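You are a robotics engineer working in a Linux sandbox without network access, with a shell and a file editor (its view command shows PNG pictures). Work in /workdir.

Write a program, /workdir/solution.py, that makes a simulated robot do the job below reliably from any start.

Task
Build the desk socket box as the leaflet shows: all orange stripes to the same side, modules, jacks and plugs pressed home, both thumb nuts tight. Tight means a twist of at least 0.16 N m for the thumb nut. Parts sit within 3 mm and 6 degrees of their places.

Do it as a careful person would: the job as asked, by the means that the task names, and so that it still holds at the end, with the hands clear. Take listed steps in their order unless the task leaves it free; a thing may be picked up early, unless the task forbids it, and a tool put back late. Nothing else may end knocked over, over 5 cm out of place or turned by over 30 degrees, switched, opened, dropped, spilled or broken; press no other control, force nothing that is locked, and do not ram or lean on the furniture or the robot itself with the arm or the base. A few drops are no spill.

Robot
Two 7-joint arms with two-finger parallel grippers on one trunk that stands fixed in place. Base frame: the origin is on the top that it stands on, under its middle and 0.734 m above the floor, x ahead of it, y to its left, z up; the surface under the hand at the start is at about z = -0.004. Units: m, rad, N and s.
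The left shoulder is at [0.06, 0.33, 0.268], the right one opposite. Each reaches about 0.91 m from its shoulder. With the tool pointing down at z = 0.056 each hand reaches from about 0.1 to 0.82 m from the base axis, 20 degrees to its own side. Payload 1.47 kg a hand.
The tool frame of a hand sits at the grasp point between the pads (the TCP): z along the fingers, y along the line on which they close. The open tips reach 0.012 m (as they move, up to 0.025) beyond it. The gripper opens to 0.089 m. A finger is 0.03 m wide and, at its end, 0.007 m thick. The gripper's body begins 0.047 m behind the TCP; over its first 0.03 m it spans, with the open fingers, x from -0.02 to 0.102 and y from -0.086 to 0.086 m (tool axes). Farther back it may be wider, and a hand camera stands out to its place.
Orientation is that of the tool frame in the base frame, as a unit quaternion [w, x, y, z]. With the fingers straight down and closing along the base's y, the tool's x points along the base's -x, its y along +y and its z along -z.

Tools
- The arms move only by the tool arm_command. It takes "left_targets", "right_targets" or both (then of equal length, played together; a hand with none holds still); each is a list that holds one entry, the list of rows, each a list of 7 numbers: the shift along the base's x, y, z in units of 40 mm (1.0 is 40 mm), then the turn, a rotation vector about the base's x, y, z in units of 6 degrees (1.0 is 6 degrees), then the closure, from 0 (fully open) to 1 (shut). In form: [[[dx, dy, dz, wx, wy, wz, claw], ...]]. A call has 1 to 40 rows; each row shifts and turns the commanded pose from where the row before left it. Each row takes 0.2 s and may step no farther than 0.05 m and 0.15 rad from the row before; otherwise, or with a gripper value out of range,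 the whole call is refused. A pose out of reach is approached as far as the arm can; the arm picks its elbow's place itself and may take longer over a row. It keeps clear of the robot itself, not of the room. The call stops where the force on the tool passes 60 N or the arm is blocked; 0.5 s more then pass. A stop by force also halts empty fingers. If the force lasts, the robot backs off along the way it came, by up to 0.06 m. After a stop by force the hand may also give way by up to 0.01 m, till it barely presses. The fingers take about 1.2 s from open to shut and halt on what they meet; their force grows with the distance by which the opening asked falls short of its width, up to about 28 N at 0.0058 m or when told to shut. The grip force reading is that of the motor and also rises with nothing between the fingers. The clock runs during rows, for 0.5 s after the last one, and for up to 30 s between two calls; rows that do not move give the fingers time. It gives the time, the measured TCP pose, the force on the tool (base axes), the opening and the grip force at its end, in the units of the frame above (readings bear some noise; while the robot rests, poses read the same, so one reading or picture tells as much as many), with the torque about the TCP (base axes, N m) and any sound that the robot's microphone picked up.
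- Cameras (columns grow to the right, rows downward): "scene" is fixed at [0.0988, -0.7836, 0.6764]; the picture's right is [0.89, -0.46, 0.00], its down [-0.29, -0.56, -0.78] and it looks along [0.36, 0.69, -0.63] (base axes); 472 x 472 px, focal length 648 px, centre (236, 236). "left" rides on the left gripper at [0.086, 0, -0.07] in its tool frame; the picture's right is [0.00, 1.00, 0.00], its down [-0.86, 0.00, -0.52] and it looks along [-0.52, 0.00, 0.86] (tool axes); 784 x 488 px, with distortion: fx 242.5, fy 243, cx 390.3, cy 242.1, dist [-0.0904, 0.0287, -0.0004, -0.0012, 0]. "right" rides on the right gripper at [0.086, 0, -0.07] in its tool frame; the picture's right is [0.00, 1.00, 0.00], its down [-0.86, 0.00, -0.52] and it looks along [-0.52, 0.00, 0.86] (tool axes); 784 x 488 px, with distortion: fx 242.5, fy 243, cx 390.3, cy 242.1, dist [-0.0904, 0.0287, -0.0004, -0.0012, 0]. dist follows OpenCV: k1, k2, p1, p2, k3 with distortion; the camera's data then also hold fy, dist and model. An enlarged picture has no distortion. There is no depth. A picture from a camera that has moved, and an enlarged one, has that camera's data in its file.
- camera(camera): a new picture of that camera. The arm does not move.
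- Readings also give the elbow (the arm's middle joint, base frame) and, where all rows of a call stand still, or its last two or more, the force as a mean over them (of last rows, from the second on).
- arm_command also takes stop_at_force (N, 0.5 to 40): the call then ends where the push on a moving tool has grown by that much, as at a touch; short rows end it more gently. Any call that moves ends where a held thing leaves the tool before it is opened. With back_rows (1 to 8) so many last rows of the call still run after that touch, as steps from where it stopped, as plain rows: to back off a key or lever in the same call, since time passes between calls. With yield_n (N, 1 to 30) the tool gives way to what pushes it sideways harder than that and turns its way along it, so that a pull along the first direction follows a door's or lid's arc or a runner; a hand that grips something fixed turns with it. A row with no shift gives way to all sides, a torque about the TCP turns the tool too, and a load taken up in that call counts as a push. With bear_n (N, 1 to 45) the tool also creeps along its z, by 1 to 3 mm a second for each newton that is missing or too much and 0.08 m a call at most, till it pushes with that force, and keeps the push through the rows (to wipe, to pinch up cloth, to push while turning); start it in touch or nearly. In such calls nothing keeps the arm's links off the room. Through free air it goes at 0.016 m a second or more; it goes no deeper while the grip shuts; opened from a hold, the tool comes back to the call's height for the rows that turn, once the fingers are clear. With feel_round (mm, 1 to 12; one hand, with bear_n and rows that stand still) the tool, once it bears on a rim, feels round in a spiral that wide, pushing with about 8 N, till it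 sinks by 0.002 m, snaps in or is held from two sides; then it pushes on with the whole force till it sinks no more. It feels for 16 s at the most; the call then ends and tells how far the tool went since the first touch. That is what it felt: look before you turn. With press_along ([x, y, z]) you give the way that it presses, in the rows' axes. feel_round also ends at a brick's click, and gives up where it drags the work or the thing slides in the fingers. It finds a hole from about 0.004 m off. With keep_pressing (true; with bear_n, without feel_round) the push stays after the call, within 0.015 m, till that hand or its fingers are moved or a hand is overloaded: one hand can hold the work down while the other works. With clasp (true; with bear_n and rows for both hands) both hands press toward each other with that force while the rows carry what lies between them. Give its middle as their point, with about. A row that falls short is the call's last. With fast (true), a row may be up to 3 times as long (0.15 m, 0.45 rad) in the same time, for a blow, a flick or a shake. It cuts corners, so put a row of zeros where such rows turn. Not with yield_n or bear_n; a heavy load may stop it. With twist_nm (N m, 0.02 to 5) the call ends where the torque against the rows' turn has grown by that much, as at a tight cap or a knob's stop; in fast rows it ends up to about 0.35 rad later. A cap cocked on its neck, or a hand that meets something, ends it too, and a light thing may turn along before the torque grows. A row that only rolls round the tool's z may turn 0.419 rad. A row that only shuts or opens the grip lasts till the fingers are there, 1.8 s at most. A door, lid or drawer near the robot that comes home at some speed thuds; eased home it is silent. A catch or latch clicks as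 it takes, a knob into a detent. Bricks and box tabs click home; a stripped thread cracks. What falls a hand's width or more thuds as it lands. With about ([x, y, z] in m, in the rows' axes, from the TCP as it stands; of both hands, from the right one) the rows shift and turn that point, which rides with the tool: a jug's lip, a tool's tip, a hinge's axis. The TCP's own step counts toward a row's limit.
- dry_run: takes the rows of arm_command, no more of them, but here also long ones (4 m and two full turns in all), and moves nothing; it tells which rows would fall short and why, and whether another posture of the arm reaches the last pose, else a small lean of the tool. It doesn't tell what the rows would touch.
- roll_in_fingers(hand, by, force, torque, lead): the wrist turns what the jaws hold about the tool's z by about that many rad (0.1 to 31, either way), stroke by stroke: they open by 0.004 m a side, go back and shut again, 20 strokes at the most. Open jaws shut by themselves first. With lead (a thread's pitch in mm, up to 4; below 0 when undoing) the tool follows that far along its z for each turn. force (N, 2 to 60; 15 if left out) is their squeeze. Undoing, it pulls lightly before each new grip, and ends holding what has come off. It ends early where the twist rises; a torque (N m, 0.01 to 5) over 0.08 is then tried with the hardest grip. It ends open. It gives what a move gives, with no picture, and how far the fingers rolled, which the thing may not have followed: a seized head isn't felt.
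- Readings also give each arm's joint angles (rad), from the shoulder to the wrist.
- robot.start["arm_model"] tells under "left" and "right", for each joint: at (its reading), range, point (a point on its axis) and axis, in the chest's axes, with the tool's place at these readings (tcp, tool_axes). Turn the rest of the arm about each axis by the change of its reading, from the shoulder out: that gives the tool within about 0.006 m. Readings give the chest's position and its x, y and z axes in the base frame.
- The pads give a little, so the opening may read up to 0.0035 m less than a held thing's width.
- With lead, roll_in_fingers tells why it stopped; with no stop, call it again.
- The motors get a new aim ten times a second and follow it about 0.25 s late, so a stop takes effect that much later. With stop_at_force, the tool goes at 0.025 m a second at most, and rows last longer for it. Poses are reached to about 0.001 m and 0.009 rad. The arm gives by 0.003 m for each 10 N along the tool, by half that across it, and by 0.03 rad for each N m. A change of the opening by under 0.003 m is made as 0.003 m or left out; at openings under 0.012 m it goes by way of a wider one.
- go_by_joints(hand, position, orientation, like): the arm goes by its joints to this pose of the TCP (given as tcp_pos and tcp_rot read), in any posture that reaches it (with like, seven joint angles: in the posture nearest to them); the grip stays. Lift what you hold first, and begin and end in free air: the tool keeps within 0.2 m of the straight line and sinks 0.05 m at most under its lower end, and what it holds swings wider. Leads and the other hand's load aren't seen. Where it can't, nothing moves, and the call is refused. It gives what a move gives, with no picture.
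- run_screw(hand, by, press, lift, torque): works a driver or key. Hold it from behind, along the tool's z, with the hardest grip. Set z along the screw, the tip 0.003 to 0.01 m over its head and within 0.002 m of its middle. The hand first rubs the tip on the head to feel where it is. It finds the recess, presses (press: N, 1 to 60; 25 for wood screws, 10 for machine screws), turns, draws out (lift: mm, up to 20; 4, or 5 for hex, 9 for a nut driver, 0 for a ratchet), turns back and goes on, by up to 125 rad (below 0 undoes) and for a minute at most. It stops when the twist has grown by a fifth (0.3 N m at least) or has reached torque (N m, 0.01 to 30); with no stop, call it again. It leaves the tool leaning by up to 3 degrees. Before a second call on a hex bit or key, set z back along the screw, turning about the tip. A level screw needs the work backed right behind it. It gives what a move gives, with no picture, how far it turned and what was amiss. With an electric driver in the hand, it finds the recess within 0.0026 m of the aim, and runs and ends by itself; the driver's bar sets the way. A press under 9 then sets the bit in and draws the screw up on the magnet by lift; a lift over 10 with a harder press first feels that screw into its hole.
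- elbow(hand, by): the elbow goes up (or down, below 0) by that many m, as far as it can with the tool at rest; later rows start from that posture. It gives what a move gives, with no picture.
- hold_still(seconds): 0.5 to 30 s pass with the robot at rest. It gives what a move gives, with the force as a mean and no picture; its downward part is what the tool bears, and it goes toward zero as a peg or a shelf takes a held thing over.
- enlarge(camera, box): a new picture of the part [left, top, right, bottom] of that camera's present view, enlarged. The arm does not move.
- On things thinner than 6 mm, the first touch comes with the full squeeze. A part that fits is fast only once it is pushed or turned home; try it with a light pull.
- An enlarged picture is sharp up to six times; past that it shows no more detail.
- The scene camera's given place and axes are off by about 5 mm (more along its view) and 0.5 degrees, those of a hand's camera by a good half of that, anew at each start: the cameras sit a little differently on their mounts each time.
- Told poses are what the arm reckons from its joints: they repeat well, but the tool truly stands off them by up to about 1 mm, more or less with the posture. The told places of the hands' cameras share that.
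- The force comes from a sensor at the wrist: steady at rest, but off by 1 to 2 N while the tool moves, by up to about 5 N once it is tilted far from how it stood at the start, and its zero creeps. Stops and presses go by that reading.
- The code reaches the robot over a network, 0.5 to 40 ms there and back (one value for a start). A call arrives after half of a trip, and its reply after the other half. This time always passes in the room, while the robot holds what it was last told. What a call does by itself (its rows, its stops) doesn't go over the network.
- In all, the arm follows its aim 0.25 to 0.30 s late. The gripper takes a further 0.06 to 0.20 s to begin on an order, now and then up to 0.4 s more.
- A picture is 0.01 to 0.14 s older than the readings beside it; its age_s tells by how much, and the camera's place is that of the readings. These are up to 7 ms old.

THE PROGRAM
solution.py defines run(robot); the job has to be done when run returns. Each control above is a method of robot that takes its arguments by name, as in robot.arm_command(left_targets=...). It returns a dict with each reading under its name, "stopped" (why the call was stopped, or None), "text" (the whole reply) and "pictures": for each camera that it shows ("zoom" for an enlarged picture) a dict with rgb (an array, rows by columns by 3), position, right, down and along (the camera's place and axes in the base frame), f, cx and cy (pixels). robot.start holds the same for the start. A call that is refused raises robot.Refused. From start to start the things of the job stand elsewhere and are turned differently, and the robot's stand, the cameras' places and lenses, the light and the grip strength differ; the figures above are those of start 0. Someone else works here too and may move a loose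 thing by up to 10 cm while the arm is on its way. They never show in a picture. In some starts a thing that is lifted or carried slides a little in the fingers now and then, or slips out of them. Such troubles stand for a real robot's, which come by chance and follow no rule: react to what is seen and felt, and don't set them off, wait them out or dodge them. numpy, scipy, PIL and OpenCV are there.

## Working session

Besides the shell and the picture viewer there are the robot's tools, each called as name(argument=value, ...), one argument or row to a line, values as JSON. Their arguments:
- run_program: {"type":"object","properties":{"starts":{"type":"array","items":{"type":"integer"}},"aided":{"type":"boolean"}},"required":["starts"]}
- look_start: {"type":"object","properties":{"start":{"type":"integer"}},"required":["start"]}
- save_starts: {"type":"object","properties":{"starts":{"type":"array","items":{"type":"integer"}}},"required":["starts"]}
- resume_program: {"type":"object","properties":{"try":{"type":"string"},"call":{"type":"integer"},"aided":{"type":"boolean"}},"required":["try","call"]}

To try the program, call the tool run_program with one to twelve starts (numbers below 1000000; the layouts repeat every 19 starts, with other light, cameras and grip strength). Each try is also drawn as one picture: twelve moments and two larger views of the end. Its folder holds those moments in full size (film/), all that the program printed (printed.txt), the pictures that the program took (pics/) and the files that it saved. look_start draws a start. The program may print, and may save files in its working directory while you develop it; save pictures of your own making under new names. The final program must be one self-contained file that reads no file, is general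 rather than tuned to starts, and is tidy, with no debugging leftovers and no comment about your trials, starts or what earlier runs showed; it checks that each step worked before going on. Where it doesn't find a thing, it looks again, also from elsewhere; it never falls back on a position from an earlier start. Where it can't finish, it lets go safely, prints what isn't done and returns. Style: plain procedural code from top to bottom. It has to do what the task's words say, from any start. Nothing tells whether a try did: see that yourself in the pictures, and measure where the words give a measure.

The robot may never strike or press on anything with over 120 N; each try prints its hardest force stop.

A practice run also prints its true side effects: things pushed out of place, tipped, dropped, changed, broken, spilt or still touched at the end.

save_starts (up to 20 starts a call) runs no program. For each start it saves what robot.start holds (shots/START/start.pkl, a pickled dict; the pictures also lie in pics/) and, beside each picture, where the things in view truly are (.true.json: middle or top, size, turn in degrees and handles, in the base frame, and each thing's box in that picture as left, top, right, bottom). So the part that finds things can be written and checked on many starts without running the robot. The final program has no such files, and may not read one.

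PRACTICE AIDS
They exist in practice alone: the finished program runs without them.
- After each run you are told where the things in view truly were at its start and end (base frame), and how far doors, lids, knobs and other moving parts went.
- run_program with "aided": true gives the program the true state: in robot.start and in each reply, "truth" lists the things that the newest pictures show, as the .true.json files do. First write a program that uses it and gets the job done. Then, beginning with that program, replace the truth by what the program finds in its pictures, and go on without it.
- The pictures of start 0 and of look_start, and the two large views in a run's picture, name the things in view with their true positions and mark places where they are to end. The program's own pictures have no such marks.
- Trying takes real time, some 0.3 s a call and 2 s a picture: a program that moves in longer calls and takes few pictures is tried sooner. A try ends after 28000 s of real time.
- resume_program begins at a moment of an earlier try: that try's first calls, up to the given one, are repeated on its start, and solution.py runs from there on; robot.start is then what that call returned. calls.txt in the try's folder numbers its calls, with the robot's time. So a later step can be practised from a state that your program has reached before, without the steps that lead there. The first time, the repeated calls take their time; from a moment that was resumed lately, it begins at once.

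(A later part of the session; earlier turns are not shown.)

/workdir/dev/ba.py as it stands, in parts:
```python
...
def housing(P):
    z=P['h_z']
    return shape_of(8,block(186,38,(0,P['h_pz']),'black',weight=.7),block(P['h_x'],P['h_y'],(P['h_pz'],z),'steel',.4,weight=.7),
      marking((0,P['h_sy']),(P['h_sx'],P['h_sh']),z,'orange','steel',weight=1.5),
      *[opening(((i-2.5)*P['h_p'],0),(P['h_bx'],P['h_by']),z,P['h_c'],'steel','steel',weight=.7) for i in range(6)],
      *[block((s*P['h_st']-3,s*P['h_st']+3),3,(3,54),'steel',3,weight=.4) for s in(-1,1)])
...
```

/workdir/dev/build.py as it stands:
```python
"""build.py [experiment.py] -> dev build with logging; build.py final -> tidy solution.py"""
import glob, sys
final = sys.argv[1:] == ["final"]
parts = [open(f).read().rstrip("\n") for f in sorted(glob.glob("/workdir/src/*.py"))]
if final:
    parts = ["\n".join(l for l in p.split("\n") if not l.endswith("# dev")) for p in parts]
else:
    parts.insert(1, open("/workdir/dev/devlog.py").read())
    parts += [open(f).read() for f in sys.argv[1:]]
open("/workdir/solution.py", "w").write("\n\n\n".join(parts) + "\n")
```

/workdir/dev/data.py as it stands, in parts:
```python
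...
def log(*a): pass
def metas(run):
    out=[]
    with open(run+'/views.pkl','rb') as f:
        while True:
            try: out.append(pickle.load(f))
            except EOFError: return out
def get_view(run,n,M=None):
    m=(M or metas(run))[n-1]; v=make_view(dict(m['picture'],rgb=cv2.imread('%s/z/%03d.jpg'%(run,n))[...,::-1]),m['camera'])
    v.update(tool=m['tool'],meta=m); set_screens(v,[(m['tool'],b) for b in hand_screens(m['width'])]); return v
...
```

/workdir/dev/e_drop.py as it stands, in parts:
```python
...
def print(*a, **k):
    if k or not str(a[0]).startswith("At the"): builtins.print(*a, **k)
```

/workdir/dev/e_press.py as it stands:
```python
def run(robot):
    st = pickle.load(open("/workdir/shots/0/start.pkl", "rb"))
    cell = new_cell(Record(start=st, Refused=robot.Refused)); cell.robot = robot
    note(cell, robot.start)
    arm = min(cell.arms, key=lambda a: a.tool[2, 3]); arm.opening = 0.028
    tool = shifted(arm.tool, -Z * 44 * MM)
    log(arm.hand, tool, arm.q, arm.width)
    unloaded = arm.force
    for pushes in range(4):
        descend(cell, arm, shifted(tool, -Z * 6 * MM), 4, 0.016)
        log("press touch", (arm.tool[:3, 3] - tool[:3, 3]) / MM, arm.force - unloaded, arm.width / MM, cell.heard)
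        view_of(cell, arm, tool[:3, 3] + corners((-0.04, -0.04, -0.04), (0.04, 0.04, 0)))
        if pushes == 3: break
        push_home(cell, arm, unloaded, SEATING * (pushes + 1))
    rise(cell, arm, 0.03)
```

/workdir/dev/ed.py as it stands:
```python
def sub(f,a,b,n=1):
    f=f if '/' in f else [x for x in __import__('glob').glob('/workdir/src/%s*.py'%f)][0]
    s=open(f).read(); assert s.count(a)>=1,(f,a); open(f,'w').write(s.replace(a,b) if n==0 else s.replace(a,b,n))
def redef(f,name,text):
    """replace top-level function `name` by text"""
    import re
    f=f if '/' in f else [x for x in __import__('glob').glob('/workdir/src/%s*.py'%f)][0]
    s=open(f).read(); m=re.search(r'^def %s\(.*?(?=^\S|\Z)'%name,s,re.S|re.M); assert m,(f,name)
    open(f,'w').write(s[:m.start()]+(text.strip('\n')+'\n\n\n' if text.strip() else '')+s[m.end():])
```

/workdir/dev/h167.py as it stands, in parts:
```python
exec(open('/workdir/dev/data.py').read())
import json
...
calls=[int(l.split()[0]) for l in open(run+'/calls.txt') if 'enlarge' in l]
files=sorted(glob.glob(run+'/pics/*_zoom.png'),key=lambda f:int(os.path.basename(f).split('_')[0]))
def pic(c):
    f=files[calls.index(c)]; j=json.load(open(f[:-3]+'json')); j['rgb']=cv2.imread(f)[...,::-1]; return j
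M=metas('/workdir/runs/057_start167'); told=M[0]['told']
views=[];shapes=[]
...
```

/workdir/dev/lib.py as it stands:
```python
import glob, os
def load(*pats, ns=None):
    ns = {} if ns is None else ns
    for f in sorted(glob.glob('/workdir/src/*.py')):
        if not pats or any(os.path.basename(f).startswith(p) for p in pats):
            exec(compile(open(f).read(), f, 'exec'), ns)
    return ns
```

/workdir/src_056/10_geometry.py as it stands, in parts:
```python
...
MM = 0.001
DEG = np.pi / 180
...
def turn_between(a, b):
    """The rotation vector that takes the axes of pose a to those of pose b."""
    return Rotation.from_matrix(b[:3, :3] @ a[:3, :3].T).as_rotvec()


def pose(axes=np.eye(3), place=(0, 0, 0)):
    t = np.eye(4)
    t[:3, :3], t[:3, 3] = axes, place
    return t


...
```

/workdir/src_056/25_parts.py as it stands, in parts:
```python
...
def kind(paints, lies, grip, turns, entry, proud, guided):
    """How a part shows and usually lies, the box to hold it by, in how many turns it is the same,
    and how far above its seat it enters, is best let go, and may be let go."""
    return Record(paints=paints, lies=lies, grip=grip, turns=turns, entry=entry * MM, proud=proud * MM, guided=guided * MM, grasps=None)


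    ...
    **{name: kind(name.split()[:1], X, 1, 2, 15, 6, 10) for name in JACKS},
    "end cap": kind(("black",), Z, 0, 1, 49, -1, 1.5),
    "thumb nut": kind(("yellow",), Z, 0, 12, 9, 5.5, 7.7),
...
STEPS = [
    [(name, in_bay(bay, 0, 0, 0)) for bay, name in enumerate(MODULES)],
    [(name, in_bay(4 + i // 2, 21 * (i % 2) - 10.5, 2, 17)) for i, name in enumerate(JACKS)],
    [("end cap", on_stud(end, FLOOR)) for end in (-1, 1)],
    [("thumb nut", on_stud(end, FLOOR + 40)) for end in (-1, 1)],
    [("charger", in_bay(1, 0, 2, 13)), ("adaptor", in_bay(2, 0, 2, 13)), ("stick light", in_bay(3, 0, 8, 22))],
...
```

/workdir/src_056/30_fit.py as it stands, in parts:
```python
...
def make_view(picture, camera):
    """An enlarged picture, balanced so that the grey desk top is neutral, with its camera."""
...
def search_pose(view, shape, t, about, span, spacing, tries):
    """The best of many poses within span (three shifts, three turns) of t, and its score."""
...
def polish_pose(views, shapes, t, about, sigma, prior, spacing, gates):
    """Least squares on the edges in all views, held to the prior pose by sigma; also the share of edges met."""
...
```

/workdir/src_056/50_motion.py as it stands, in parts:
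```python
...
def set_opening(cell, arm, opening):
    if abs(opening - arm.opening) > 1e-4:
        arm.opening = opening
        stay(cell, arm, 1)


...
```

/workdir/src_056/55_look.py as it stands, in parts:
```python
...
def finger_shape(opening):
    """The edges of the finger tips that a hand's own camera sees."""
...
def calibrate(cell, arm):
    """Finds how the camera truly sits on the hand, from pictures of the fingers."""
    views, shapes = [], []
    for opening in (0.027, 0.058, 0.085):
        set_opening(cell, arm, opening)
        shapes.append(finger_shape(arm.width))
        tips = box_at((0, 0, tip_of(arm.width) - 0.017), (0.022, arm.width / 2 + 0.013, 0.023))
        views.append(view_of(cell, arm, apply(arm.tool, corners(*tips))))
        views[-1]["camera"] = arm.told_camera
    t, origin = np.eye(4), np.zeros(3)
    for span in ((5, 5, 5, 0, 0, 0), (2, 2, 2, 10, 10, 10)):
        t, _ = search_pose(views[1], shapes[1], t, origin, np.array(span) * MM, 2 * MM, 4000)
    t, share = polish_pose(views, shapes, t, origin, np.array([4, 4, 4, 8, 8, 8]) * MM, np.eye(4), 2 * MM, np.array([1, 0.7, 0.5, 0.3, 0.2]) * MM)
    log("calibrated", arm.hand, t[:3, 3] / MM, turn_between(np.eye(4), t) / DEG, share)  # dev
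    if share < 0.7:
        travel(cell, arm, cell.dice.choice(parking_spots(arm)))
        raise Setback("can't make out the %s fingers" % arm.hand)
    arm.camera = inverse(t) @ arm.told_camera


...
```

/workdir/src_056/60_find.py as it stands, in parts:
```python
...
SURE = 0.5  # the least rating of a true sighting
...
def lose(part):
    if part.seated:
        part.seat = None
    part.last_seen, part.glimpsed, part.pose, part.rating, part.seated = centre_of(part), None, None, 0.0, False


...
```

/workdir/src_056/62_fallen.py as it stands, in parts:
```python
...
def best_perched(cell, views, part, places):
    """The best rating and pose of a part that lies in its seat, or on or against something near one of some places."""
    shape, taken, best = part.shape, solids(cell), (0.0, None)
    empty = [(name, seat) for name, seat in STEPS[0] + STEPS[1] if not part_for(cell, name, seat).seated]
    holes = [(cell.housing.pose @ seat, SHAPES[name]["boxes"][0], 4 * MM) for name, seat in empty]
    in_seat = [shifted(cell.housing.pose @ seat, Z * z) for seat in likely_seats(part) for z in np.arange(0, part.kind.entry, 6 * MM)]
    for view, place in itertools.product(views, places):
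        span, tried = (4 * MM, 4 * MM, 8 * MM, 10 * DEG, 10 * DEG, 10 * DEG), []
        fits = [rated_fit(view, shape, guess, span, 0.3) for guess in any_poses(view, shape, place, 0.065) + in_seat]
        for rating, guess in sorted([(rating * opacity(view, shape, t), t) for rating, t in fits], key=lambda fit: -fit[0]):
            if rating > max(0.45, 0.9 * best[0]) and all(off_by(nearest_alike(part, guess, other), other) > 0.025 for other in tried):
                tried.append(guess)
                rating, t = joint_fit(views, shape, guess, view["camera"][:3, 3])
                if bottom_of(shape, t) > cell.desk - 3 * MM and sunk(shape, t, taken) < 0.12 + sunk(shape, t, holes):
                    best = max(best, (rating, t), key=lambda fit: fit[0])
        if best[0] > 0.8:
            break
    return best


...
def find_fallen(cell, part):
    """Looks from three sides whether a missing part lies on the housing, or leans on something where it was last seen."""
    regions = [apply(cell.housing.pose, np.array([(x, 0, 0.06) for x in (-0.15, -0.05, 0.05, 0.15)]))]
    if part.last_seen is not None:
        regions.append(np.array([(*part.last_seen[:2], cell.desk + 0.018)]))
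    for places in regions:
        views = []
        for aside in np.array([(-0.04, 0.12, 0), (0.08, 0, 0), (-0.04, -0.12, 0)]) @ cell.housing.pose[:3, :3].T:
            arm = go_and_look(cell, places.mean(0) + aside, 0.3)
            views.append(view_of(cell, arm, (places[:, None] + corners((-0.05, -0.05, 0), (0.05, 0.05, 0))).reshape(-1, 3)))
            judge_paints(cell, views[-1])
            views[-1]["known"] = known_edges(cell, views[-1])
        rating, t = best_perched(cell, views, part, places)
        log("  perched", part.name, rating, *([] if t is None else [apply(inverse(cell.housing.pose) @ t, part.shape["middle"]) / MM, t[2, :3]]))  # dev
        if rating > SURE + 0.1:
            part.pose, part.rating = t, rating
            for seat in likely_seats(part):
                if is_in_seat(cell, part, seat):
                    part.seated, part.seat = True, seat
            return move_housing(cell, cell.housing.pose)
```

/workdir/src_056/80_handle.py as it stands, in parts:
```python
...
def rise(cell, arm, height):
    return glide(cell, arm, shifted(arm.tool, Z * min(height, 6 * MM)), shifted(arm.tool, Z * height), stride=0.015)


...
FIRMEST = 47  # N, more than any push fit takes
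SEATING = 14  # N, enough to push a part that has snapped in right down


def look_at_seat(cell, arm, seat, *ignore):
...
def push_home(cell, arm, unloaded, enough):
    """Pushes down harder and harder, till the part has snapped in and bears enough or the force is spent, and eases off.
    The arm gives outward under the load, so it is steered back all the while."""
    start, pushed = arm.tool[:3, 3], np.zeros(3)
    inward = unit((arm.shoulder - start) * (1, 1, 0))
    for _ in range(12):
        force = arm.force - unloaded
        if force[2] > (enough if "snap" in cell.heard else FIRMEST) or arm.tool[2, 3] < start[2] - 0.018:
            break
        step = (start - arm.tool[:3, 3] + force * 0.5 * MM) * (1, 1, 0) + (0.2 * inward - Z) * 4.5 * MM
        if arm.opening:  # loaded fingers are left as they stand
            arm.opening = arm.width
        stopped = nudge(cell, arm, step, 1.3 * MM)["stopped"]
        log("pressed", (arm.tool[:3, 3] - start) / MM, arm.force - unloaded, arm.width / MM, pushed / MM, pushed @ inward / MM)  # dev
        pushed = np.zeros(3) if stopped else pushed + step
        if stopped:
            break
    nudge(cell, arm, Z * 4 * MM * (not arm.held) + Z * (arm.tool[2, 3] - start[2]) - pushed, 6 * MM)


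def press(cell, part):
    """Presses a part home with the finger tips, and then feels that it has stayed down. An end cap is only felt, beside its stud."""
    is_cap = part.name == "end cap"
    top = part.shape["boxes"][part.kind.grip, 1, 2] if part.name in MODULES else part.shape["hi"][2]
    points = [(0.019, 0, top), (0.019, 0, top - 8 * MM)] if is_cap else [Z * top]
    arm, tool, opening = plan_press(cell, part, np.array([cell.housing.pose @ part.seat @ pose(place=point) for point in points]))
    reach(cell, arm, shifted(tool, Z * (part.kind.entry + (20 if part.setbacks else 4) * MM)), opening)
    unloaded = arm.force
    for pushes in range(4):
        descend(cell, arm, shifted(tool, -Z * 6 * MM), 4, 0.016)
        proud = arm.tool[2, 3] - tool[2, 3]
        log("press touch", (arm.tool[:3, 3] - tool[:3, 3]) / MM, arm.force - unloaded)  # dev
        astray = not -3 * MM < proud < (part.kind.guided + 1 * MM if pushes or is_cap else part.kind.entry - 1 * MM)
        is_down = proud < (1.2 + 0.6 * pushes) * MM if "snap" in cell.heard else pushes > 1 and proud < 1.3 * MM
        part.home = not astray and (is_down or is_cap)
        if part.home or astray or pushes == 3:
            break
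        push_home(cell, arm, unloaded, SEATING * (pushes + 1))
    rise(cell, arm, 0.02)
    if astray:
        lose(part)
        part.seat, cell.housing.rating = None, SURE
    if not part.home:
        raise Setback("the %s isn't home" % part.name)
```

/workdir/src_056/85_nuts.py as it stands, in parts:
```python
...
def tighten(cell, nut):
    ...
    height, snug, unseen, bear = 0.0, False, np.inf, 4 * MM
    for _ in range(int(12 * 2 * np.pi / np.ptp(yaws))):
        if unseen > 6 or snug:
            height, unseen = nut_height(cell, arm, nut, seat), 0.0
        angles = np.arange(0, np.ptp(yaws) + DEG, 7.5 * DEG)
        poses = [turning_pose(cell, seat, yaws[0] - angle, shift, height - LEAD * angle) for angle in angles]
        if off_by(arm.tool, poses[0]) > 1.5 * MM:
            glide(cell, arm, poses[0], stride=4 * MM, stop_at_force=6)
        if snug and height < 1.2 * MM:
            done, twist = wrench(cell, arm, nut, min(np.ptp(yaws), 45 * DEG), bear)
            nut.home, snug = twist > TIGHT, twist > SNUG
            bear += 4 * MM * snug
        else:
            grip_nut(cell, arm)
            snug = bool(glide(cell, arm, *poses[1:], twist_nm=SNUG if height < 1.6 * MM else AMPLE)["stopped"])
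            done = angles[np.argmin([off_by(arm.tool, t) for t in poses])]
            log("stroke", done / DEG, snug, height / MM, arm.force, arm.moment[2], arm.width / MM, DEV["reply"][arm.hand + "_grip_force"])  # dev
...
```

```bash
cd /workdir && python3 - <<'EOF'
exec(open('/workdir/dev/ed.py').read())
sub('80','''    start, pushed = arm.tool[:3, 3], np.zeros(3)
''','''    start, pushed, splayed = arm.tool[:3, 3], np.zeros(3), arm.width + SPLAY
''')
sub('80','''else FIRMEST) or arm.tool[2, 3] < start[2] - 0.018:''','''else FIRMEST) or arm.tool[2, 3] < start[2] - 0.018 or arm.width > splayed:''')
sub('80','''SEATING = 14  # N, enough to push a part that has snapped in right down
''','''SEATING = 14  # N, enough to push a part that has snapped in right down
SPLAY = 5 * MM  # open fingers that a load has spread by this much are about to slide off
''')
sub('80','''proud < (1.2 + 0.6 * pushes) * MM if''','''proud < (1.2, 2.4, 4, 4)[pushes] * MM if''')
sub('80','''        push_home(cell, arm, unloaded, SEATING * (pushes + 1))
    rise(cell, arm, 0.02)
    if astray:
        lose(part)
        part.seat, cell.housing.rating = None, SURE
''','''        push_home(cell, arm, unloaded, SEATING * (pushes + 1))
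        if arm.width > opening + SPLAY:
            rise(cell, arm, 0.03)
            set_opening(cell, arm, opening)
    rise(cell, arm, 0.02)
    if astray and "snap" not in cell.heard:
        lose(part)
        cell.housing.rating = SURE
''')
sub('25','''kind(("black",), Z, 0, 1, 49, -1, 1.5)''','''kind(("black",), Z, 0, 1, 49, -1, 3.5)''')
sub('85','if snug and height < 1.2 * MM:','if snug and height < 1.6 * MM:')
redef('62','likely_seats','''def seats_for(part):
    return [seat for step in STEPS for name, seat in step if name == part.name]


def likely_seats(part):
    """The seats that a missing part most likely is in: the one that it was last brought to or, for a nut, either stud."""
    if part.name == "thumb nut":
        return seats_for(part)
    return [] if part.seat is None else [part.seat]
''')
sub('62','''            for seat in likely_seats(part):
''','''            for seat in seats_for(part):
''')
EOF
diff -r src src_056; grep -n "guided" src/*.py | cut -c1-170
```

```text
diff -r src/25_parts.py src_056/25_parts.py
101c101
<     "end cap": kind(("black",), Z, 0, 1, 49, -1, 3.5),
---
>     "end cap": kind(("black",), Z, 0, 1, 49, -1, 1.5),
diff -r src/62_fallen.py src_056/62_fallen.py
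116,119d115
< def seats_for(part):
<     return [seat for step in STEPS for name, seat in step if name == part.name]
< 
< 
121c117
<     """The seats that a missing part most likely is in: the one that it was last brought to or, for a nut, either stud."""
---
>     """The seats that a missing part may be in: the one that it was last brought to or, for a nut, either stud."""
123c119
<         return seats_for(part)
---
>         return [seat for step in STEPS for name, seat in step if name == part.name]
143c139
<             for seat in seats_for(part):
---
>             for seat in likely_seats(part):
diff -r src/80_handle.py src_056/80_handle.py
155d154
< SPLAY = 5 * MM  # open fingers that a load has spread by this much are about to slide off
254c253
<     start, pushed, splayed = arm.tool[:3, 3], np.zeros(3), arm.width + SPLAY
---
>     start, pushed = arm.tool[:3, 3], np.zeros(3)
258c257
<         if force[2] > (enough if "snap" in cell.heard else FIRMEST) or arm.tool[2, 3] < start[2] - 0.018 or arm.width > splayed:
---
>         if force[2] > (enough if "snap" in cell.heard else FIRMEST) or arm.tool[2, 3] < start[2] - 0.018:
284c283
<         is_down = proud < (1.2, 2.4, 4, 4)[pushes] * MM if "snap" in cell.heard else pushes > 1 and proud < 1.3 * MM
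---
>         is_down = proud < (1.2 + 0.6 * pushes) * MM if "snap" in cell.heard else pushes > 1 and proud < 1.3 * MM
289,291d287
<         if arm.width > opening + SPLAY:
<             rise(cell, arm, 0.03)
<             set_opening(cell, arm, opening)
293c289
<     if astray and "snap" not in cell.heard:
---
>     if astray:
295c291
<         cell.housing.rating = SURE
---
>         part.seat, cell.housing.rating = None, SURE
diff -r src/85_nuts.py src_056/85_nuts.py
108c108
<         if snug and height < 1.6 * MM:
---
>         if snug and height < 1.2 * MM:
src/25_parts.py:89:def kind(paints, lies, grip, turns, entry, proud, guided):
src/25_parts.py:92:    return Record(paints=paints, lies=lies, grip=grip, turns=turns, entry=entry * MM, proud=proud * MM, guided=guided * MM, grasps=None)
src/62_fallen.py:113:    return t[2, 3] < part.kind.guided + 2 * MM and np.linalg.norm(t[:2, 3]) < 3 * MM and np.linalg.norm(askew) < 6 * DEG
src/80_handle.py:214:        if height < kind.guided or "snap" in cell.heard:
src/80_handle.py:222:    if height_over(cell, arm, seat) > kind.guided and "snap" not in cell.heard:
src/80_handle.py:283:        astray = not -3 * MM < proud < (part.kind.guided + 1 * MM if pushes or is_cap else part.kind.entry - 1 * MM)
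```

```bash
cd /workdir && cat runs/056_start169/printed.txt; grep enlarge runs/056_start169/calls.txt | head -18 | awk '{printf "%s ", $1}'; dev/P 056_start169 3 0.5 $(grep enlarge runs/056_start169/calls.txt | head -15 | awk '{printf "%s ", $1}') > /dev/null; grep -h calibrated runs/0[345]*/log.txt | awk '{print $NF}' | sort -n | head -12 | tr '\n' ' '; grep -c "make out" runs/04[8]*/printed.txt runs/05[26]*/printed.txt | grep -v ":0"
```

```text
At the switch module: a pose is out of the left arm's reach
At the switch module: can't make out the left fingers
At the switch module: can't make out the left fingers
At the white socket module: can't make out the left fingers
At the white socket module: can't make out the left fingers
At the end cap: the end cap needs another grasp
The socket box is built.
4 6 8 10 12 14 18 20 22 25 27 29 33 35 37 41 43 45 0.892 0.8977 0.9193 0.9205 0.9246 0.9261 0.9261 0.9265 0.9289 0.9308 0.9318 0.9318 runs/056_start169/printed.txt:4
```

View /workdir/v/a.png

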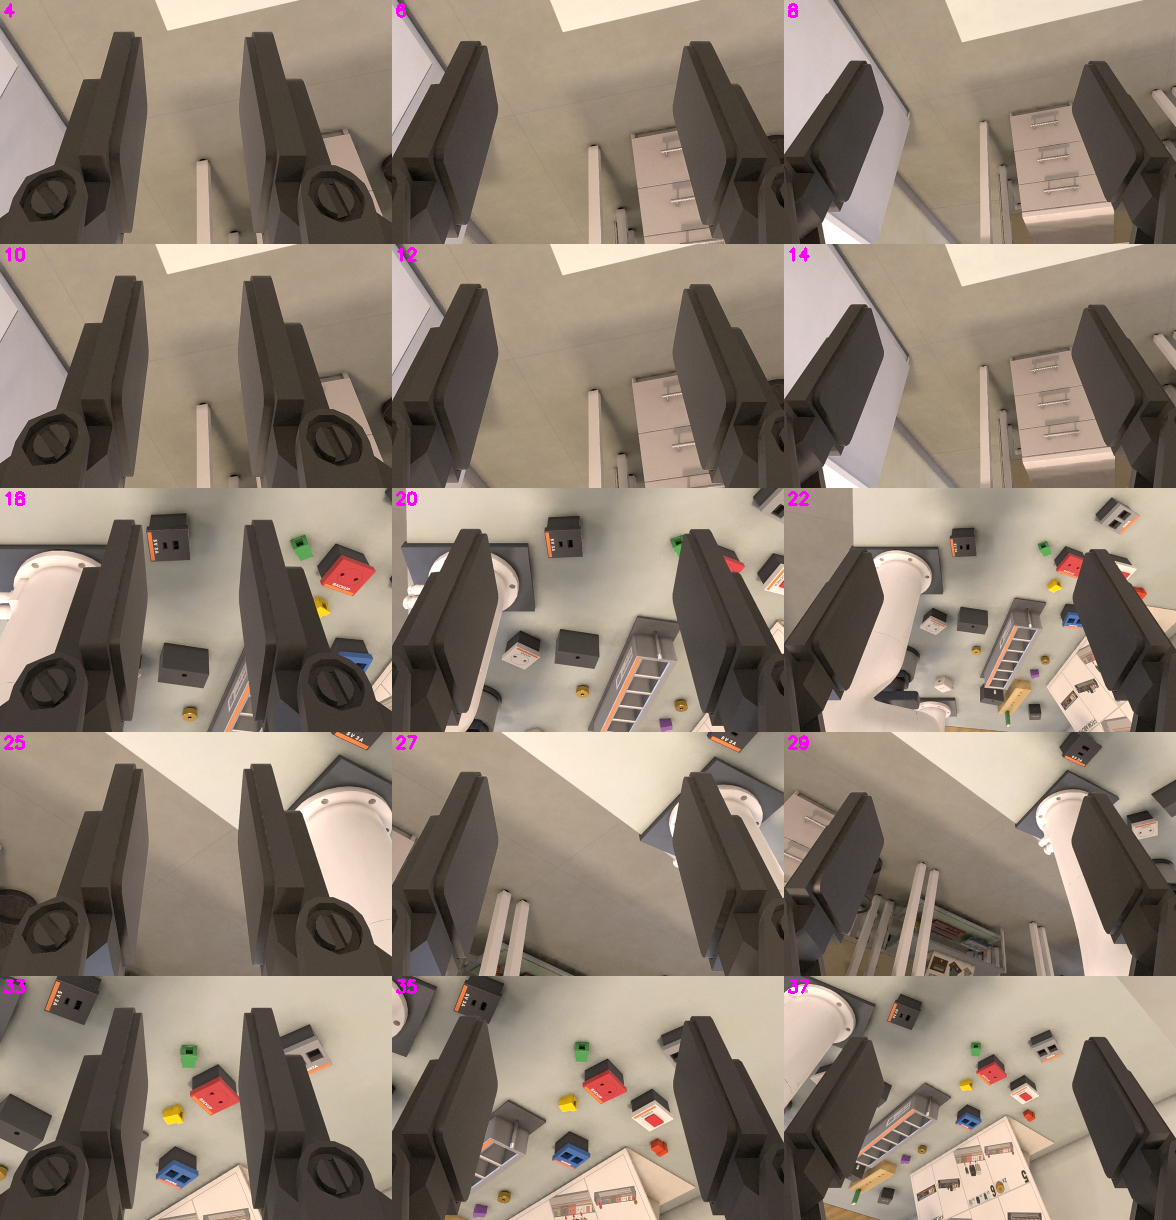

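```bash
cd /workdir && cat > dev/cal.py <<'EOF'
exec(open('/workdir/dev/data.py').read())
import json
told=metas('/workdir/runs/057_start167')[0]['told']
print(told)
run='/workdir/runs/056_start169'
calls=[int(l.split()[0]) for l in open(run+'/calls.txt') if 'enlarge' in l]
files=sorted(glob.glob(run+'/pics/*_zoom.png'),key=lambda f:int(os.path.basename(f).split('_')[0]))
def pic(c):
    f=files[calls.index(c)]; j=json.load(open(f[:-3]+'json')); j['rgb']=cv2.imread(f)[...,::-1]; return j
for k in range(6):
    views=[make_view(pic(c),told) for c in calls[3*k:3*k+3]]; shapes=[finger_shape(w) for w in (.027,.058,.085)]
    for spans in (((5,5,5,0,0,0),(2,2,2,10,10,10)),((10,10,10,0,0,0),(4,4,4,0,0,0),(2,2,2,10,10,10))):
        t,o=np.eye(4),np.zeros(3)
        for span in spans: t,_=search_pose(views[1],shapes[1],t,o,np.array(span)*MM,2*MM,4000)
        t,share=polish_pose(views,shapes,t,o,np.array([4,4,4,8,8,8])*MM,np.eye(4),2*MM,np.array([1,.7,.5,.3,.2])*MM)
        print(k,t[:3,3]/MM,turn_between(np.eye(4),t)/DEG,round(share,2))
EOF
python3 dev/cal.py; python3 - <<'EOF'
import glob,re,numpy as np
V=[]
for f in glob.glob('/workdir/runs/0[345]*/log.txt'):
    for l in open(f):
        if 'calibrated' in l: V.append([float(x) for g in re.findall(r'\[([^\]]*)\]',l) for x in g.split()])
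V=np.array(V); print(len(V),V.mean(0).round(2),V.std(0).round(2),np.abs(V).max(0))
EOF
```

```text
[[-0.    -0.856 -0.517  0.086]
 [ 1.    -0.     0.    -0.   ]
 [-0.    -0.517  0.856 -0.07 ]
 [ 0.     0.     0.     1.   ]]
0 [ 2.994 -2.416 -3.757] [ 0.038  0.226 -0.105] 0.29
0 [ 7.232 -0.335 -9.396] [0.031 0.311 0.098] 1.0
1 [ 0.331 -2.291 -2.915] [-0.029  0.218 -0.111] 0.32
1 [ 6.457 -0.332 -8.295] [0.016 0.278 0.095] 1.0
2 [ 5.896 -0.812 -7.704] [0.289 0.549 0.318] 0.58
2 [ 7.149 -0.325 -9.257] [0.027 0.283 0.107] 0.93
3 [ 0.706  1.632 -2.775] [ 0.055 -0.55  -0.383] 0.32
3 [ 6.474 -0.345 -8.321] [-0.059  0.216  0.061] 0.88
4 [ 0.738 -2.343 -3.462] [-0.107  0.263 -0.113] 0.28
4 [ 6.811 -0.336 -8.833] [-0.006  0.302  0.022] 0.93
5 [ 2.651  1.663 -3.243] [-0.08   0.242  0.204] 0.28
5 [ 6.876 -0.326 -8.855] [-0.008  0.245  0.073] 0.99
268 [-0.05  0.1  -0.02 -0.02  0.08 -0.01] [2.4  1.76 3.12 0.17 0.18 0.19] [7.719 4.717 8.82  0.53  0.496 0.612]
```

```bash
cd /workdir && cat > dev/cal2.py <<'EOF'
exec(open('/workdir/dev/data.py').read())
def cal(views,shapes,spans,t):
    o=np.zeros(3)
    for span in spans: t,_=search_pose(views[1],shapes[1],t,o,np.array(span)*MM,2*MM,4000)
    return polish_pose(views,shapes,t,o,np.array([4,4,4,8,8,8])*MM,np.eye(4),2*MM,np.array([1,.7,.5,.3,.2])*MM)
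OLD=((5,5,5,0,0,0),(2,2,2,10,10,10)); NEW=((11,8,14,0,0,0),(5,5,5,0,0,0),(2,2,2,10,10,10))
rng=np.random.default_rng(0); R=[]
for run in sorted(glob.glob('/workdir/runs/0[45][02365]_start*/views.pkl')):
    run=os.path.dirname(run); M=metas(run)
    if len(M)<6 or M[0]['t']>15: continue
    for k in (0,3):
        views=[get_view(run,k+i+1,M) for i in range(3)]
        for v in views: v.update(make_view(dict(v['meta']['picture'],rgb=v['levels'][0]),v['meta']['told']))
        shapes=[finger_shape(v['meta']['width']) for v in views]
        a,sa=cal(views,shapes,OLD,np.eye(4)); b,sb=cal(views,shapes,NEW,np.eye(4))
        off=views[0]['meta']['told'][:3,2]*rng.choice([-14,14])*MM+rng.normal(size=3)*2.5*MM
        c,sc=cal(views,shapes,NEW,pose(place=a[:3,3]+off))
        R.append((sa,sb,sc,np.linalg.norm((a-b)[:3,3])/MM,np.linalg.norm((a-c)[:3,3])/MM))
R=np.array(R); print(len(R)); print(np.sort(R[:,:3],0)[:5]); print(np.sort(R[:,3:],0)[-5:])
EOF
timeout 500 python3 dev/cal2.py
```

```text
120
[[0.917 0.917 0.917]
 [0.924 0.924 0.924]
 [0.926 0.926 0.926]
 [0.926 0.926 0.926]
 [0.93  0.93  0.93 ]]
[[0.001 0.001]
 [0.001 0.001]
 [0.001 0.001]
 [0.001 0.002]
 [0.003 0.003]]
```

```bash
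cd /workdir && python3 - <<'EOF'
exec(open('/workdir/dev/ed.py').read())
sub('55','for span in ((5, 5, 5, 0, 0, 0), (2, 2, 2, 10, 10, 10)):','for span in ((11, 8, 14, 0, 0, 0), (5, 5, 5, 0, 0, 0), (2, 2, 2, 10, 10, 10)):')
EOF
for r in runs/056_*; do [ $r != runs/056_start167 ] && echo "$r: $(tr '\n' '|' < $r/printed.txt)"; done; python3 dev/build.py dev/e_run.py
```

```text
runs/056_start165: At the data module: the data module isn't where it was|At the adaptor: the adaptor isn't where it was|At the adaptor: the adaptor needs another grasp|At the adaptor: the adaptor isn't where it was|The socket box is built.|
runs/056_start166: At the switch module: the thumb nut isn't what it seemed|The socket box is built.|
runs/056_start168: At the red socket module: the red socket module slipped out of the fingers|At the charger: the charger slipped out of the fingers|The socket box is built.|
runs/056_start169: At the switch module: a pose is out of the left arm's reach|At the switch module: can't make out the left fingers|At the switch module: can't make out the left fingers|At the white socket module: can't make out the left fingers|At the white socket module: can't make out the left fingers|At the end cap: the end cap needs another grasp|The socket box is built.|
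runs/056_start170: The socket box is built.|
runs/056_start171: The socket box is built.|
runs/056_start172: The socket box is built.|
runs/056_start173: The socket box is built.|
runs/056_start174: At the white socket module: the white socket module slipped out of the fingers|At the yellow jack: the yellow jack isn't where it was|At the end cap: can't find the end cap|At the end cap: found no clear way for the right arm|At the end cap: the end cap needs another grasp|The socket box is built.|
runs/056_start175: At the charging module: the charging module isn't where it was|At the charging module: the charging module isn't where it was|At the phone module: the phone module slipped out of the fingers|At the phone module: the phone module needs another grasp|The socket box is built.|
runs/056_start176: The socket box is built.|
```

run_program(
  starts=[167,169,173,174],
)

```text
start 167: the program ran to its end; ended at 1832 s after 1059 calls; force stops 1, the hardest at 60 N; side effects: none; picture: runs/062_start167/film.png
truly, at the start (base frame, m): socket housing middle [0.354, -0.03, 0.021], turned 102.0 degrees; end cap middle [0.362, -0.341, 0.014], turned -162.0 degrees; end cap middle [0.554, -0.332, 0.014], turned 18.0 degrees; switch module middle [0.429, 0.494, 0.012], turned 172.0 degrees; socket module middle [0.359, 0.293, 0.01], turned -157.0 degrees; socket module middle [0.441, 0.0, 0.01], turned 119.0 degrees; charging module middle [0.445, 0.111, 0.01], turned -66.0 degrees; data module middle [0.541, 0.286, 0.01], turned 59.0 degrees; phone module middle [0.227, 0.327, 0.01], turned 86.0 degrees; network jack middle [0.359, 0.221, 0.003], turned 30.0 degrees; network jack middle [0.153, 0.195, 0.003], turned 101.0 degrees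; network jack middle [0.492, -0.064, 0.003], turned 46.0 degrees; network jack middle [0.481, 0.223, 0.003], turned 139.0 degrees; tablet charger middle [0.199, -0.309, 0.007], turned -19.0 degrees; power adaptor middle [0.261, -0.514, 0.009], turned 25.0 degrees; stick light middle [0.489, -0.381, 0.033], turned -83.0 degrees
truly, at the end (base frame, m): socket housing middle [0.355, -0.03, 0.021], turned 101.0 degrees; end cap middle [0.387, -0.193, 0.02], turned -78.0 degrees; end cap middle [0.324, 0.134, 0.02], turned 100.0 degrees; switch module middle [0.378, -0.147, 0.034], turned 101.0 degrees; socket module middle [0.369, -0.1, 0.032], turned 101.0 degrees; socket module middle [0.36, -0.053, 0.032], turned 101.0 degrees; charging module middle [0.351, -0.006, 0.032], turned 101.0 degrees; data module middle [0.341, 0.041, 0.032], turned 101.0 degrees; phone module middle [0.332, 0.088, 0.032], turned 101.0 degrees; network jack middle [0.342, 0.03, 0.045], turned 101.0 degrees; network jack middle [0.337, 0.051, 0.045], turned -79.0 degrees; network jack middle [0.332, 0.077, 0.045], turned -79.0 degrees; network jack middle [0.328, 0.098, 0.045], turned -79.0 degrees; tablet charger middle [0.367, -0.101, 0.06], turned -79.0 degrees; power adaptor middle [0.358, -0.053, 0.064], turned 101.0 degrees; stick light middle [0.343, -0.007, 0.062], turned -79.0 degrees
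At the thumb nut: the thumb nut isn't where it was
At the thumb nut: the thumb nut isn't where it was
At the thumb nut: can't see how the thumb nut sits in the fingers
At the thumb nut: can't find the thumb nut
At the thumb nut: the thumb nut needs another grasp
At the thumb nut: the thumb nut needs another grasp
At the adaptor: the adaptor needs another grasp
The socket box is built.

start 169: the program ran to its end; ended at 1587 s after 980 calls; force stops 1, the hardest at 62 N; side effects: none; picture: runs/062_start169/film.png
truly, at the start (base frame, m): socket housing middle [0.299, 0.056, 0.019], turned -102.0 degrees; end cap middle [0.205, 0.187, 0.012], turned -103.0 degrees; end cap middle [0.26, -0.191, 0.012], turned -113.0 degrees; switch module middle [0.494, 0.351, 0.009], turned -108.0 degrees; socket module middle [0.115, 0.179, 0.008], turned 141.0 degrees; socket module middle [0.399, 0.369, 0.008], turned -24.0 degrees; charging module middle [0.192, 0.419, 0.008], turned -87.0 degrees; data module middle [0.457, 0.478, 0.008], turned 61.0 degrees; phone module middle [0.438, 0.2, 0.008], turned -8.0 degrees; network jack middle [0.382, 0.291, 0.0], turned -127.0 degrees; network jack middle [0.348, 0.394, 0.0], turned -63.0 degrees; network jack middle [0.384, -0.085, 0.0], turned 8.0 degrees; network jack middle [0.569, 0.27, 0.0], turned 166.0 degrees; tablet charger middle [0.117, -0.147, 0.005], turned -149.0 degrees; power adaptor middle [0.413, -0.344, 0.007], turned -176.0 degrees; stick light middle [0.315, -0.302, 0.03], turned -104.0 degrees
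truly, at the end (base frame, m): socket housing middle [0.299, 0.051, 0.019], turned -102.0 degrees; end cap middle [0.334, 0.214, 0.018], turned 78.0 degrees; end cap middle [0.264, -0.112, 0.018], turned -104.0 degrees; switch module middle [0.325, 0.168, 0.031], turned -102.0 degrees; socket module middle [0.314, 0.121, 0.03], turned -102.0 degrees; socket module middle [0.304, 0.074, 0.03], turned -102.0 degrees; charging module middle [0.294, 0.027, 0.03], turned -102.0 degrees; data module middle [0.284, -0.02, 0.03], turned -102.0 degrees; phone module middle [0.274, -0.067, 0.03], turned -102.0 degrees; network jack middle [0.288, -0.01, 0.043], turned -102.0 degrees; network jack middle [0.284, -0.03, 0.043], turned 78.0 degrees; network jack middle [0.278, -0.057, 0.043], turned -102.0 degrees; network jack middle [0.274, -0.077, 0.043], turned -102.0 degrees; tablet charger middle [0.316, 0.121, 0.057], turned -102.0 degrees; power adaptor middle [0.306, 0.074, 0.061], turned -102.0 degrees; stick light middle [0.302, 0.026, 0.06], turned 78.0 degrees
The socket box is built.

start 173: the program ran to its end; ended at 1644 s after 975 calls; force stops 1, the hardest at 60 N; side effects: none; picture: runs/062_start173/film.png
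truly, at the start (base frame, m): socket housing middle [0.328, -0.137, 0.018], turned -91.0 degrees; end cap middle [0.352, -0.448, 0.011], turned 10.0 degrees; end cap middle [0.238, -0.452, 0.011], turned 74.0 degrees; switch module middle [0.582, 0.188, 0.009], turned 153.0 degrees; socket module middle [0.425, -0.214, 0.007], turned -104.0 degrees; socket module middle [0.38, 0.114, 0.007], turned 114.0 degrees; charging module middle [0.159, 0.193, 0.007], turned -56.0 degrees; data module middle [0.192, 0.06, 0.007], turned -180.0 degrees; phone module middle [0.271, 0.273, 0.007], turned -134.0 degrees; network jack middle [0.38, 0.191, 0.0], turned -111.0 degrees; network jack middle [0.294, 0.183, 0.0], turned -156.0 degrees; network jack middle [0.434, 0.05, 0.0], turned -127.0 degrees; network jack middle [0.399, -0.016, 0.0], turned -90.0 degrees; tablet charger middle [0.448, -0.073, 0.004], turned -80.0 degrees; power adaptor middle [0.187, -0.164, 0.006], turned 113.0 degrees; stick light middle [0.503, -0.487, 0.03], turned -66.0 degrees
truly, at the end (base frame, m): socket housing middle [0.324, -0.135, 0.018], turned -92.0 degrees; end cap middle [0.33, 0.031, 0.017], turned 88.0 degrees; end cap middle [0.318, -0.301, 0.017], turned -92.0 degrees; switch module middle [0.328, -0.015, 0.031], turned -92.0 degrees; socket module middle [0.326, -0.063, 0.029], turned -92.0 degrees; socket module middle [0.325, -0.111, 0.029], turned -92.0 degrees; charging module middle [0.323, -0.159, 0.029], turned -92.0 degrees; data module middle [0.321, -0.207, 0.029], turned -92.0 degrees; phone module middle [0.319, -0.255, 0.029], turned -92.0 degrees; network jack middle [0.323, -0.197, 0.042], turned 88.0 degrees; network jack middle [0.323, -0.218, 0.042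], turned -92.0 degrees; network jack middle [0.322, -0.245, 0.042], turned 88.0 degrees; network jack middle [0.321, -0.266, 0.042], turned 88.0 degrees; tablet charger middle [0.328, -0.063, 0.057], turned 88.0 degrees; power adaptor middle [0.327, -0.111, 0.061], turned -92.0 degrees; stick light middle [0.331, -0.159, 0.059], turned 88.0 degrees
The socket box is built.

start 174: the program ran to its end; ended at 2001 s after 1141 calls; force stops 1, the hardest at 76 N; side effects: none; picture: runs/062_start174/film.png
truly, at the start (base frame, m): socket housing middle [0.325, 0.111, 0.021], turned -103.0 degrees; end cap middle [0.09, -0.016, 0.014], turned -25.0 degrees; end cap middle [0.288, -0.308, 0.014], turned -79.0 degrees; switch module middle [0.357, 0.688, 0.012], turned 175.0 degrees; socket module middle [0.185, 0.373, 0.01], turned 103.0 degrees; socket module middle [0.453, 0.357, 0.01], turned 134.0 degrees; charging module middle [0.433, 0.138, 0.01], turned 126.0 degrees; data module middle [0.29, 0.613, 0.01], turned -120.0 degrees; phone module middle [0.227, 0.248, 0.01], turned 132.0 degrees; network jack middle [0.401, 0.431, 0.002], turned -14.0 degrees; network jack middle [0.29, 0.465, 0.002], turned -28.0 degrees; network jack middle [0.428, -0.18, 0.002], turned -179.0 degrees; network jack middle [0.483, 0.202, 0.002], turned 155.0 degrees; tablet charger middle [0.214, -0.254, 0.007], turned -3.0 degrees; power adaptor middle [0.133, -0.168, 0.009], turned -155.0 degrees; stick light middle [0.347, -0.208, 0.033], turned -106.0 degrees
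truly, at the end (base frame, m): socket housing middle [0.324, 0.113, 0.021], turned -104.0 degrees; end cap middle [0.284, -0.048, 0.02], turned -103.0 degrees; end cap middle [0.365, 0.275, 0.02], turned 76.0 degrees; switch module middle [0.354, 0.23, 0.034], turned -104.0 degrees; socket module middle [0.342, 0.183, 0.032], turned -104.0 degrees; socket module middle [0.33, 0.137, 0.032], turned -104.0 degrees; charging module middle [0.319, 0.09, 0.032], turned -104.0 degrees; data module middle [0.307, 0.043, 0.032], turned -104.0 degrees; phone module middle [0.295, -0.003, 0.032], turned -104.0 degrees; network jack middle [0.311, 0.053, 0.045], turned -104.0 degrees; network jack middle [0.306, 0.033, 0.045], turned 76.0 degrees; network jack middle [0.3, 0.007, 0.045], turned -104.0 degrees; network jack middle [0.295, -0.014, 0.045], turned 76.0 degrees; tablet charger middle [0.344, 0.183, 0.06], turned 76.0 degrees; power adaptor middle [0.332, 0.136, 0.064], turned -104.0 degrees; stick light middle [0.326, 0.088, 0.062], turned 76.0 degrees
At the purple jack: the purple jack needs another grasp
At the end cap: can't find the end cap
At the end cap: found no clear way for the right arm
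At the end cap: the end cap needs another grasp
At the charger: the charger slipped out of the fingers
At the charger: a pose is out of the right arm's reach
At the charger: a pose is out of the right arm's reach
The socket box is built.
```

```bash
cd /workdir; python3 dev/build.py final; grep -E "=====|press touch|snap|SETBACK|housing \[|nut touch|tightened" runs/062_start167/log.txt | cut -c1-110 | head -110
```

```text
  26.7 housing [353.948 -30.071  -6.207] [  0.16    0.231 101.42 ] 0.8581
  31.6 housing [354.579 -30.416  -5.972] [ -0.037   0.104 101.44 ] 0.8824
 125.8 ===== switch module
 160.6 press touch [ 0.357 -1.232  3.021] [0.  0.5 1.5]
 163.3   >> heard: snap
 167.7 press touch [ 0.057 -0.432  1.721] [ 0.  -0.1  0.7]
 171.2 ===== white socket module
 202.8 press touch [ 0.34  -1.063  2.419] [-0.5  0.3  1.5]
 204.2   >> heard: snap
 208.1 press touch [ 0.24  -0.063  1.119] [-0.5  0.2  0.9]
 211.7 ===== red socket module
 240.1   >> heard: snap | stopped in row 13 (left hand): the force on the tool changed by as much as was asked
 240.1 press touch [0.273 0.624 2.301] [-0.2  0.4 -0.3]
 247.1 press touch [ 0.573 -0.776  1.601] [-0.4  0.6  0.3]
 250.6 ===== charging module
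 283.2 press touch [ 0.38  -0.327  3.656] [0.  0.  1.1]
 284.5   >> heard: snap
 288.4 press touch [-0.12   0.173  2.156] [-0.1  0.3  0.4]
 292.0 ===== data module
 323.7 press touch [ 0.27  -0.396  3.388] [-0.2  0.3  0.6]
 325.1   >> heard: snap
 329.0 press touch [ 0.17  -0.496  2.188] [-0.7  0.7  0.7]
 332.5 ===== phone module
 397.0 press touch [0.487 0.378 2.241] [-0.5  0.1  0.5]
 398.4   >> heard: snap
 402.3 press touch [-0.313 -0.422  1.041] [-0.6  0.   0.2]
 405.9 ===== yellow jack
 476.4 press touch [ 0.544 -0.994  6.682] [0.2 0.2 0. ]
 480.5   >> heard: snap
 484.8 press touch [0.244 0.106 0.682] [0.  0.4 0.3]
 488.3 ===== green jack
 546.9 press touch [-0.924  0.032  6.246] [-0.2  0.1  0.3]
 551.0   >> heard: snap
 555.2 press touch [-0.624  0.032  0.746] [-0.1  0.3  0.8]
 558.7 ===== purple jack
 631.1 press touch [-0.719 -0.075  6.096] [-0.3  0.5  0.7]
 635.1   >> heard: snap
 639.3 press touch [-0.019  0.325  0.896] [-0.1  0.7  0.7]
 642.8 ===== red jack
 748.4 press touch [ 0.763 -0.415  5.462] [-0.4  0.2  0.8]
 752.5   >> heard: snap
 755.4 press touch [-0.637  0.485  0.562] [-0.1  0.3  1. ]
 758.9 ===== end cap
 798.9 ===== end cap
 834.0 ===== thumb nut
 866.3 nut touch [ 1.012 -0.08   7.63 ] [ 0.5 -0.2  0.9]
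1010.8 tightened True 0.2576
1014.8 ===== thumb nut
1027.9 SETBACK the thumb nut isn't where it was 
1031.9 ===== thumb nut
1040.6 SETBACK the thumb nut isn't where it was 
1043.9 ===== thumb nut
1058.9 SETBACK can't see how the thumb nut sits in the fingers 
1060.6 SETBACK the thumb nut slipped out of the fingers
1061.0 ===== thumb nut
1200.9 SETBACK can't find the thumb nut 
1211.8 ===== thumb nut
1224.9 SETBACK the thumb nut needs another grasp 
1230.4 ===== thumb nut
1275.7 SETBACK the thumb nut needs another grasp 
1279.5 ===== thumb nut
1338.9 nut touch [-0.466  0.095  6.337] [-0.3 -0.1  0.5]
1622.4 tightened True 0.3166
1630.5 ===== charger
1707.5 press touch [-0.133 -0.6    8.069] [0.5 0.2 0.5]
1714.2   >> heard: snap
1717.3 press touch [-0.133  0.2    1.369] [0.2 0.2 0. ]
1719.3 ===== adaptor
1730.9 SETBACK the adaptor needs another grasp 
1736.8 ===== adaptor
1775.4 press touch [ 0.38  -0.27   7.474] [-0.1  0.   0.2]
1783.5   >> heard: snap | stopped in row 4 (right hand): the force on the tool passed its limit at 60 N (the r
1785.2 press touch [-0.52  -0.87   0.974] [-0.8  0.   1.1]
1787.2 ===== stick light
1814.3   >> heard: snap
1824.1 press touch [0.339 0.488 0.586] [0.1 0.1 0.6]
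```

```bash
cd /workdir && grep -n -B12 -A12 "out of the right arm's reach" runs/062_start174/log.txt | grep -v "check\|blob" | cut -c1-170 | head -60
```

```text
1140-1670.0 travel left 3 level 0.315 planned [-1.08  -0.474  0.     2.241 -0.     1.374 -2.128] off 0.0613
1141-1674.1 travel right 2 level 0.1019 planned [-0.862 -0.268  0.     2.79   0.694  1.105  0.617] off 0.0039
1142-1675.4   picture 182 right
1145-1675.4   picture 183 right
1146-1675.4 closest 0.7444 0.5801
1147-1675.4 inspect charger -> charger 0.7443 0.7443 0.7443 [0.071 0.028 0.   ] [-0.023  0.044 -0.09 ]
1148-1682.3 gripped charger 25.9 of 26.0 off [-0.413 -0.35   0.311] [ 0.106 -0.463 -0.44 ] [-0.3 -0.9 -0.5] 27.8
1149-1683.7 weight charger 0.3
1150-1683.7   picture 184 right
1151-1683.7 load charger 0.9459 [-0.002 -0.067  0.106] [-0.12  -0.076 -0.015] or 0.945 [-0.455 -0.075  0.716] 0.0087
1152:1683.7 SETBACK a pose is out of the right arm's reach 
1153-1685.0 STATE setback charger call 963
1154-1688.2 travel right 2 level 0.1074 planned [-0.727  0.1    0.     2.34   0.29   1.362  0.288] off 0.021
1155-1689.0   picture 185 right
1156-1689.0 load charger 1.0 [-0.071  0.021  0.06 ] [-0.085 -0.044  0.018] or 0.9722 [-0.408  0.016  0.467] -0.0231
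1157-1689.0   picture 186 right
1158-1689.0   long housing 0.0
1159-1692.9   >> stopped in row 15 (right hand): the force on the tool changed by as much as was asked; the commanded pose now lies on the row's line, as far along as the
1160-1692.9 put down charger 0.6375 [-0.5 -1.  -0.5]
1161-1697.8 travel right 2 level 0.3 planned [-1.081 -0.474  0.     2.284  0.     1.331 -0.033] off 0.01
1162-1700.5 travel left 2 level 0.2552 planned [ 0.624 -0.468  0.     2.408 -0.     1.202 -1.471] off 0.003
1163-1700.5   picture 187 left
1164-1700.5 housing [324.742 114.758  -5.94 ] [   0.139    0.131 -103.956] 0.8978
--
1175-1720.8 plan charger 4.7088 direct 4.7088 here 0.3888 there 0.1231
1176-1726.1 travel left 2 level 0.3 planned [-1.08  -0.474  0.     2.284 -0.     1.331 -2.128] off 0.0613
1177-1727.6 travel right 2 level 0.1026 planned [-0.723  0.106  0.     2.347  0.288  1.345  0.289] off 0.033
1178-1729.0   picture 189 right
1180-1729.0   picture 190 right
1181-1729.0 closest 0.6541 -0.1416
1182-1729.0 inspect charger -> charger 0.6541 0.6541 0.6541 [-0.009  0.082 -0.068] [ 0.004  0.023 -0.029]
1183-1735.2 gripped charger 25.9 of 26.0 off [0.212 0.321 0.366] [ 0.11  -0.076  0.037] [-0.2 -0.7 -0.4] 27.9
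1184-1736.6 weight charger 0.2
1185-1736.6   picture 191 right
1186-1736.6 load charger 0.9814 [-0.116  0.015  0.036] [ 0.012 -0.011  0.005] or 0.9722 [-0.46   0.02   0.387] -0.0092
1187:1736.6 SETBACK a pose is out of the right arm's reach 
1188-1737.8 STATE setback charger call 988
1189-1741.3 travel right 2 level 0.1078 planned [-0.069  0.107  0.     2.335 -0.405  1.316 -0.405] off 0.01
1190-1742.1   picture 192 right
1191-1742.1 load charger 0.9111 [-0.073  0.012  0.056] [-0.017 -0.034  0.007] or 0.981 [-0.557  0.013  0.684] -0.0012
1192-1742.1   picture 193 right
1193-1742.1   long housing 0.0
1194-1746.2   >> stopped in row 15 (right hand): the force on the tool changed by as much as was asked; the commanded pose now lies on the row's line, as far along as the
1195-1746.2 put down charger 0.1452 [-0.5 -0.2 -0.5]
1196-1752.5 travel right 2 level 0.2594 planned [ 1.024  0.086  0.     1.848  0.     1.208 -0.372] off 0.012
1197-1753.3   picture 194 right
1198-1753.3 housing [324.886 114.145  -5.59 ] [  -0.241    0.314 -104.052] 0.856
1199-1762.8   picture 195 right
```

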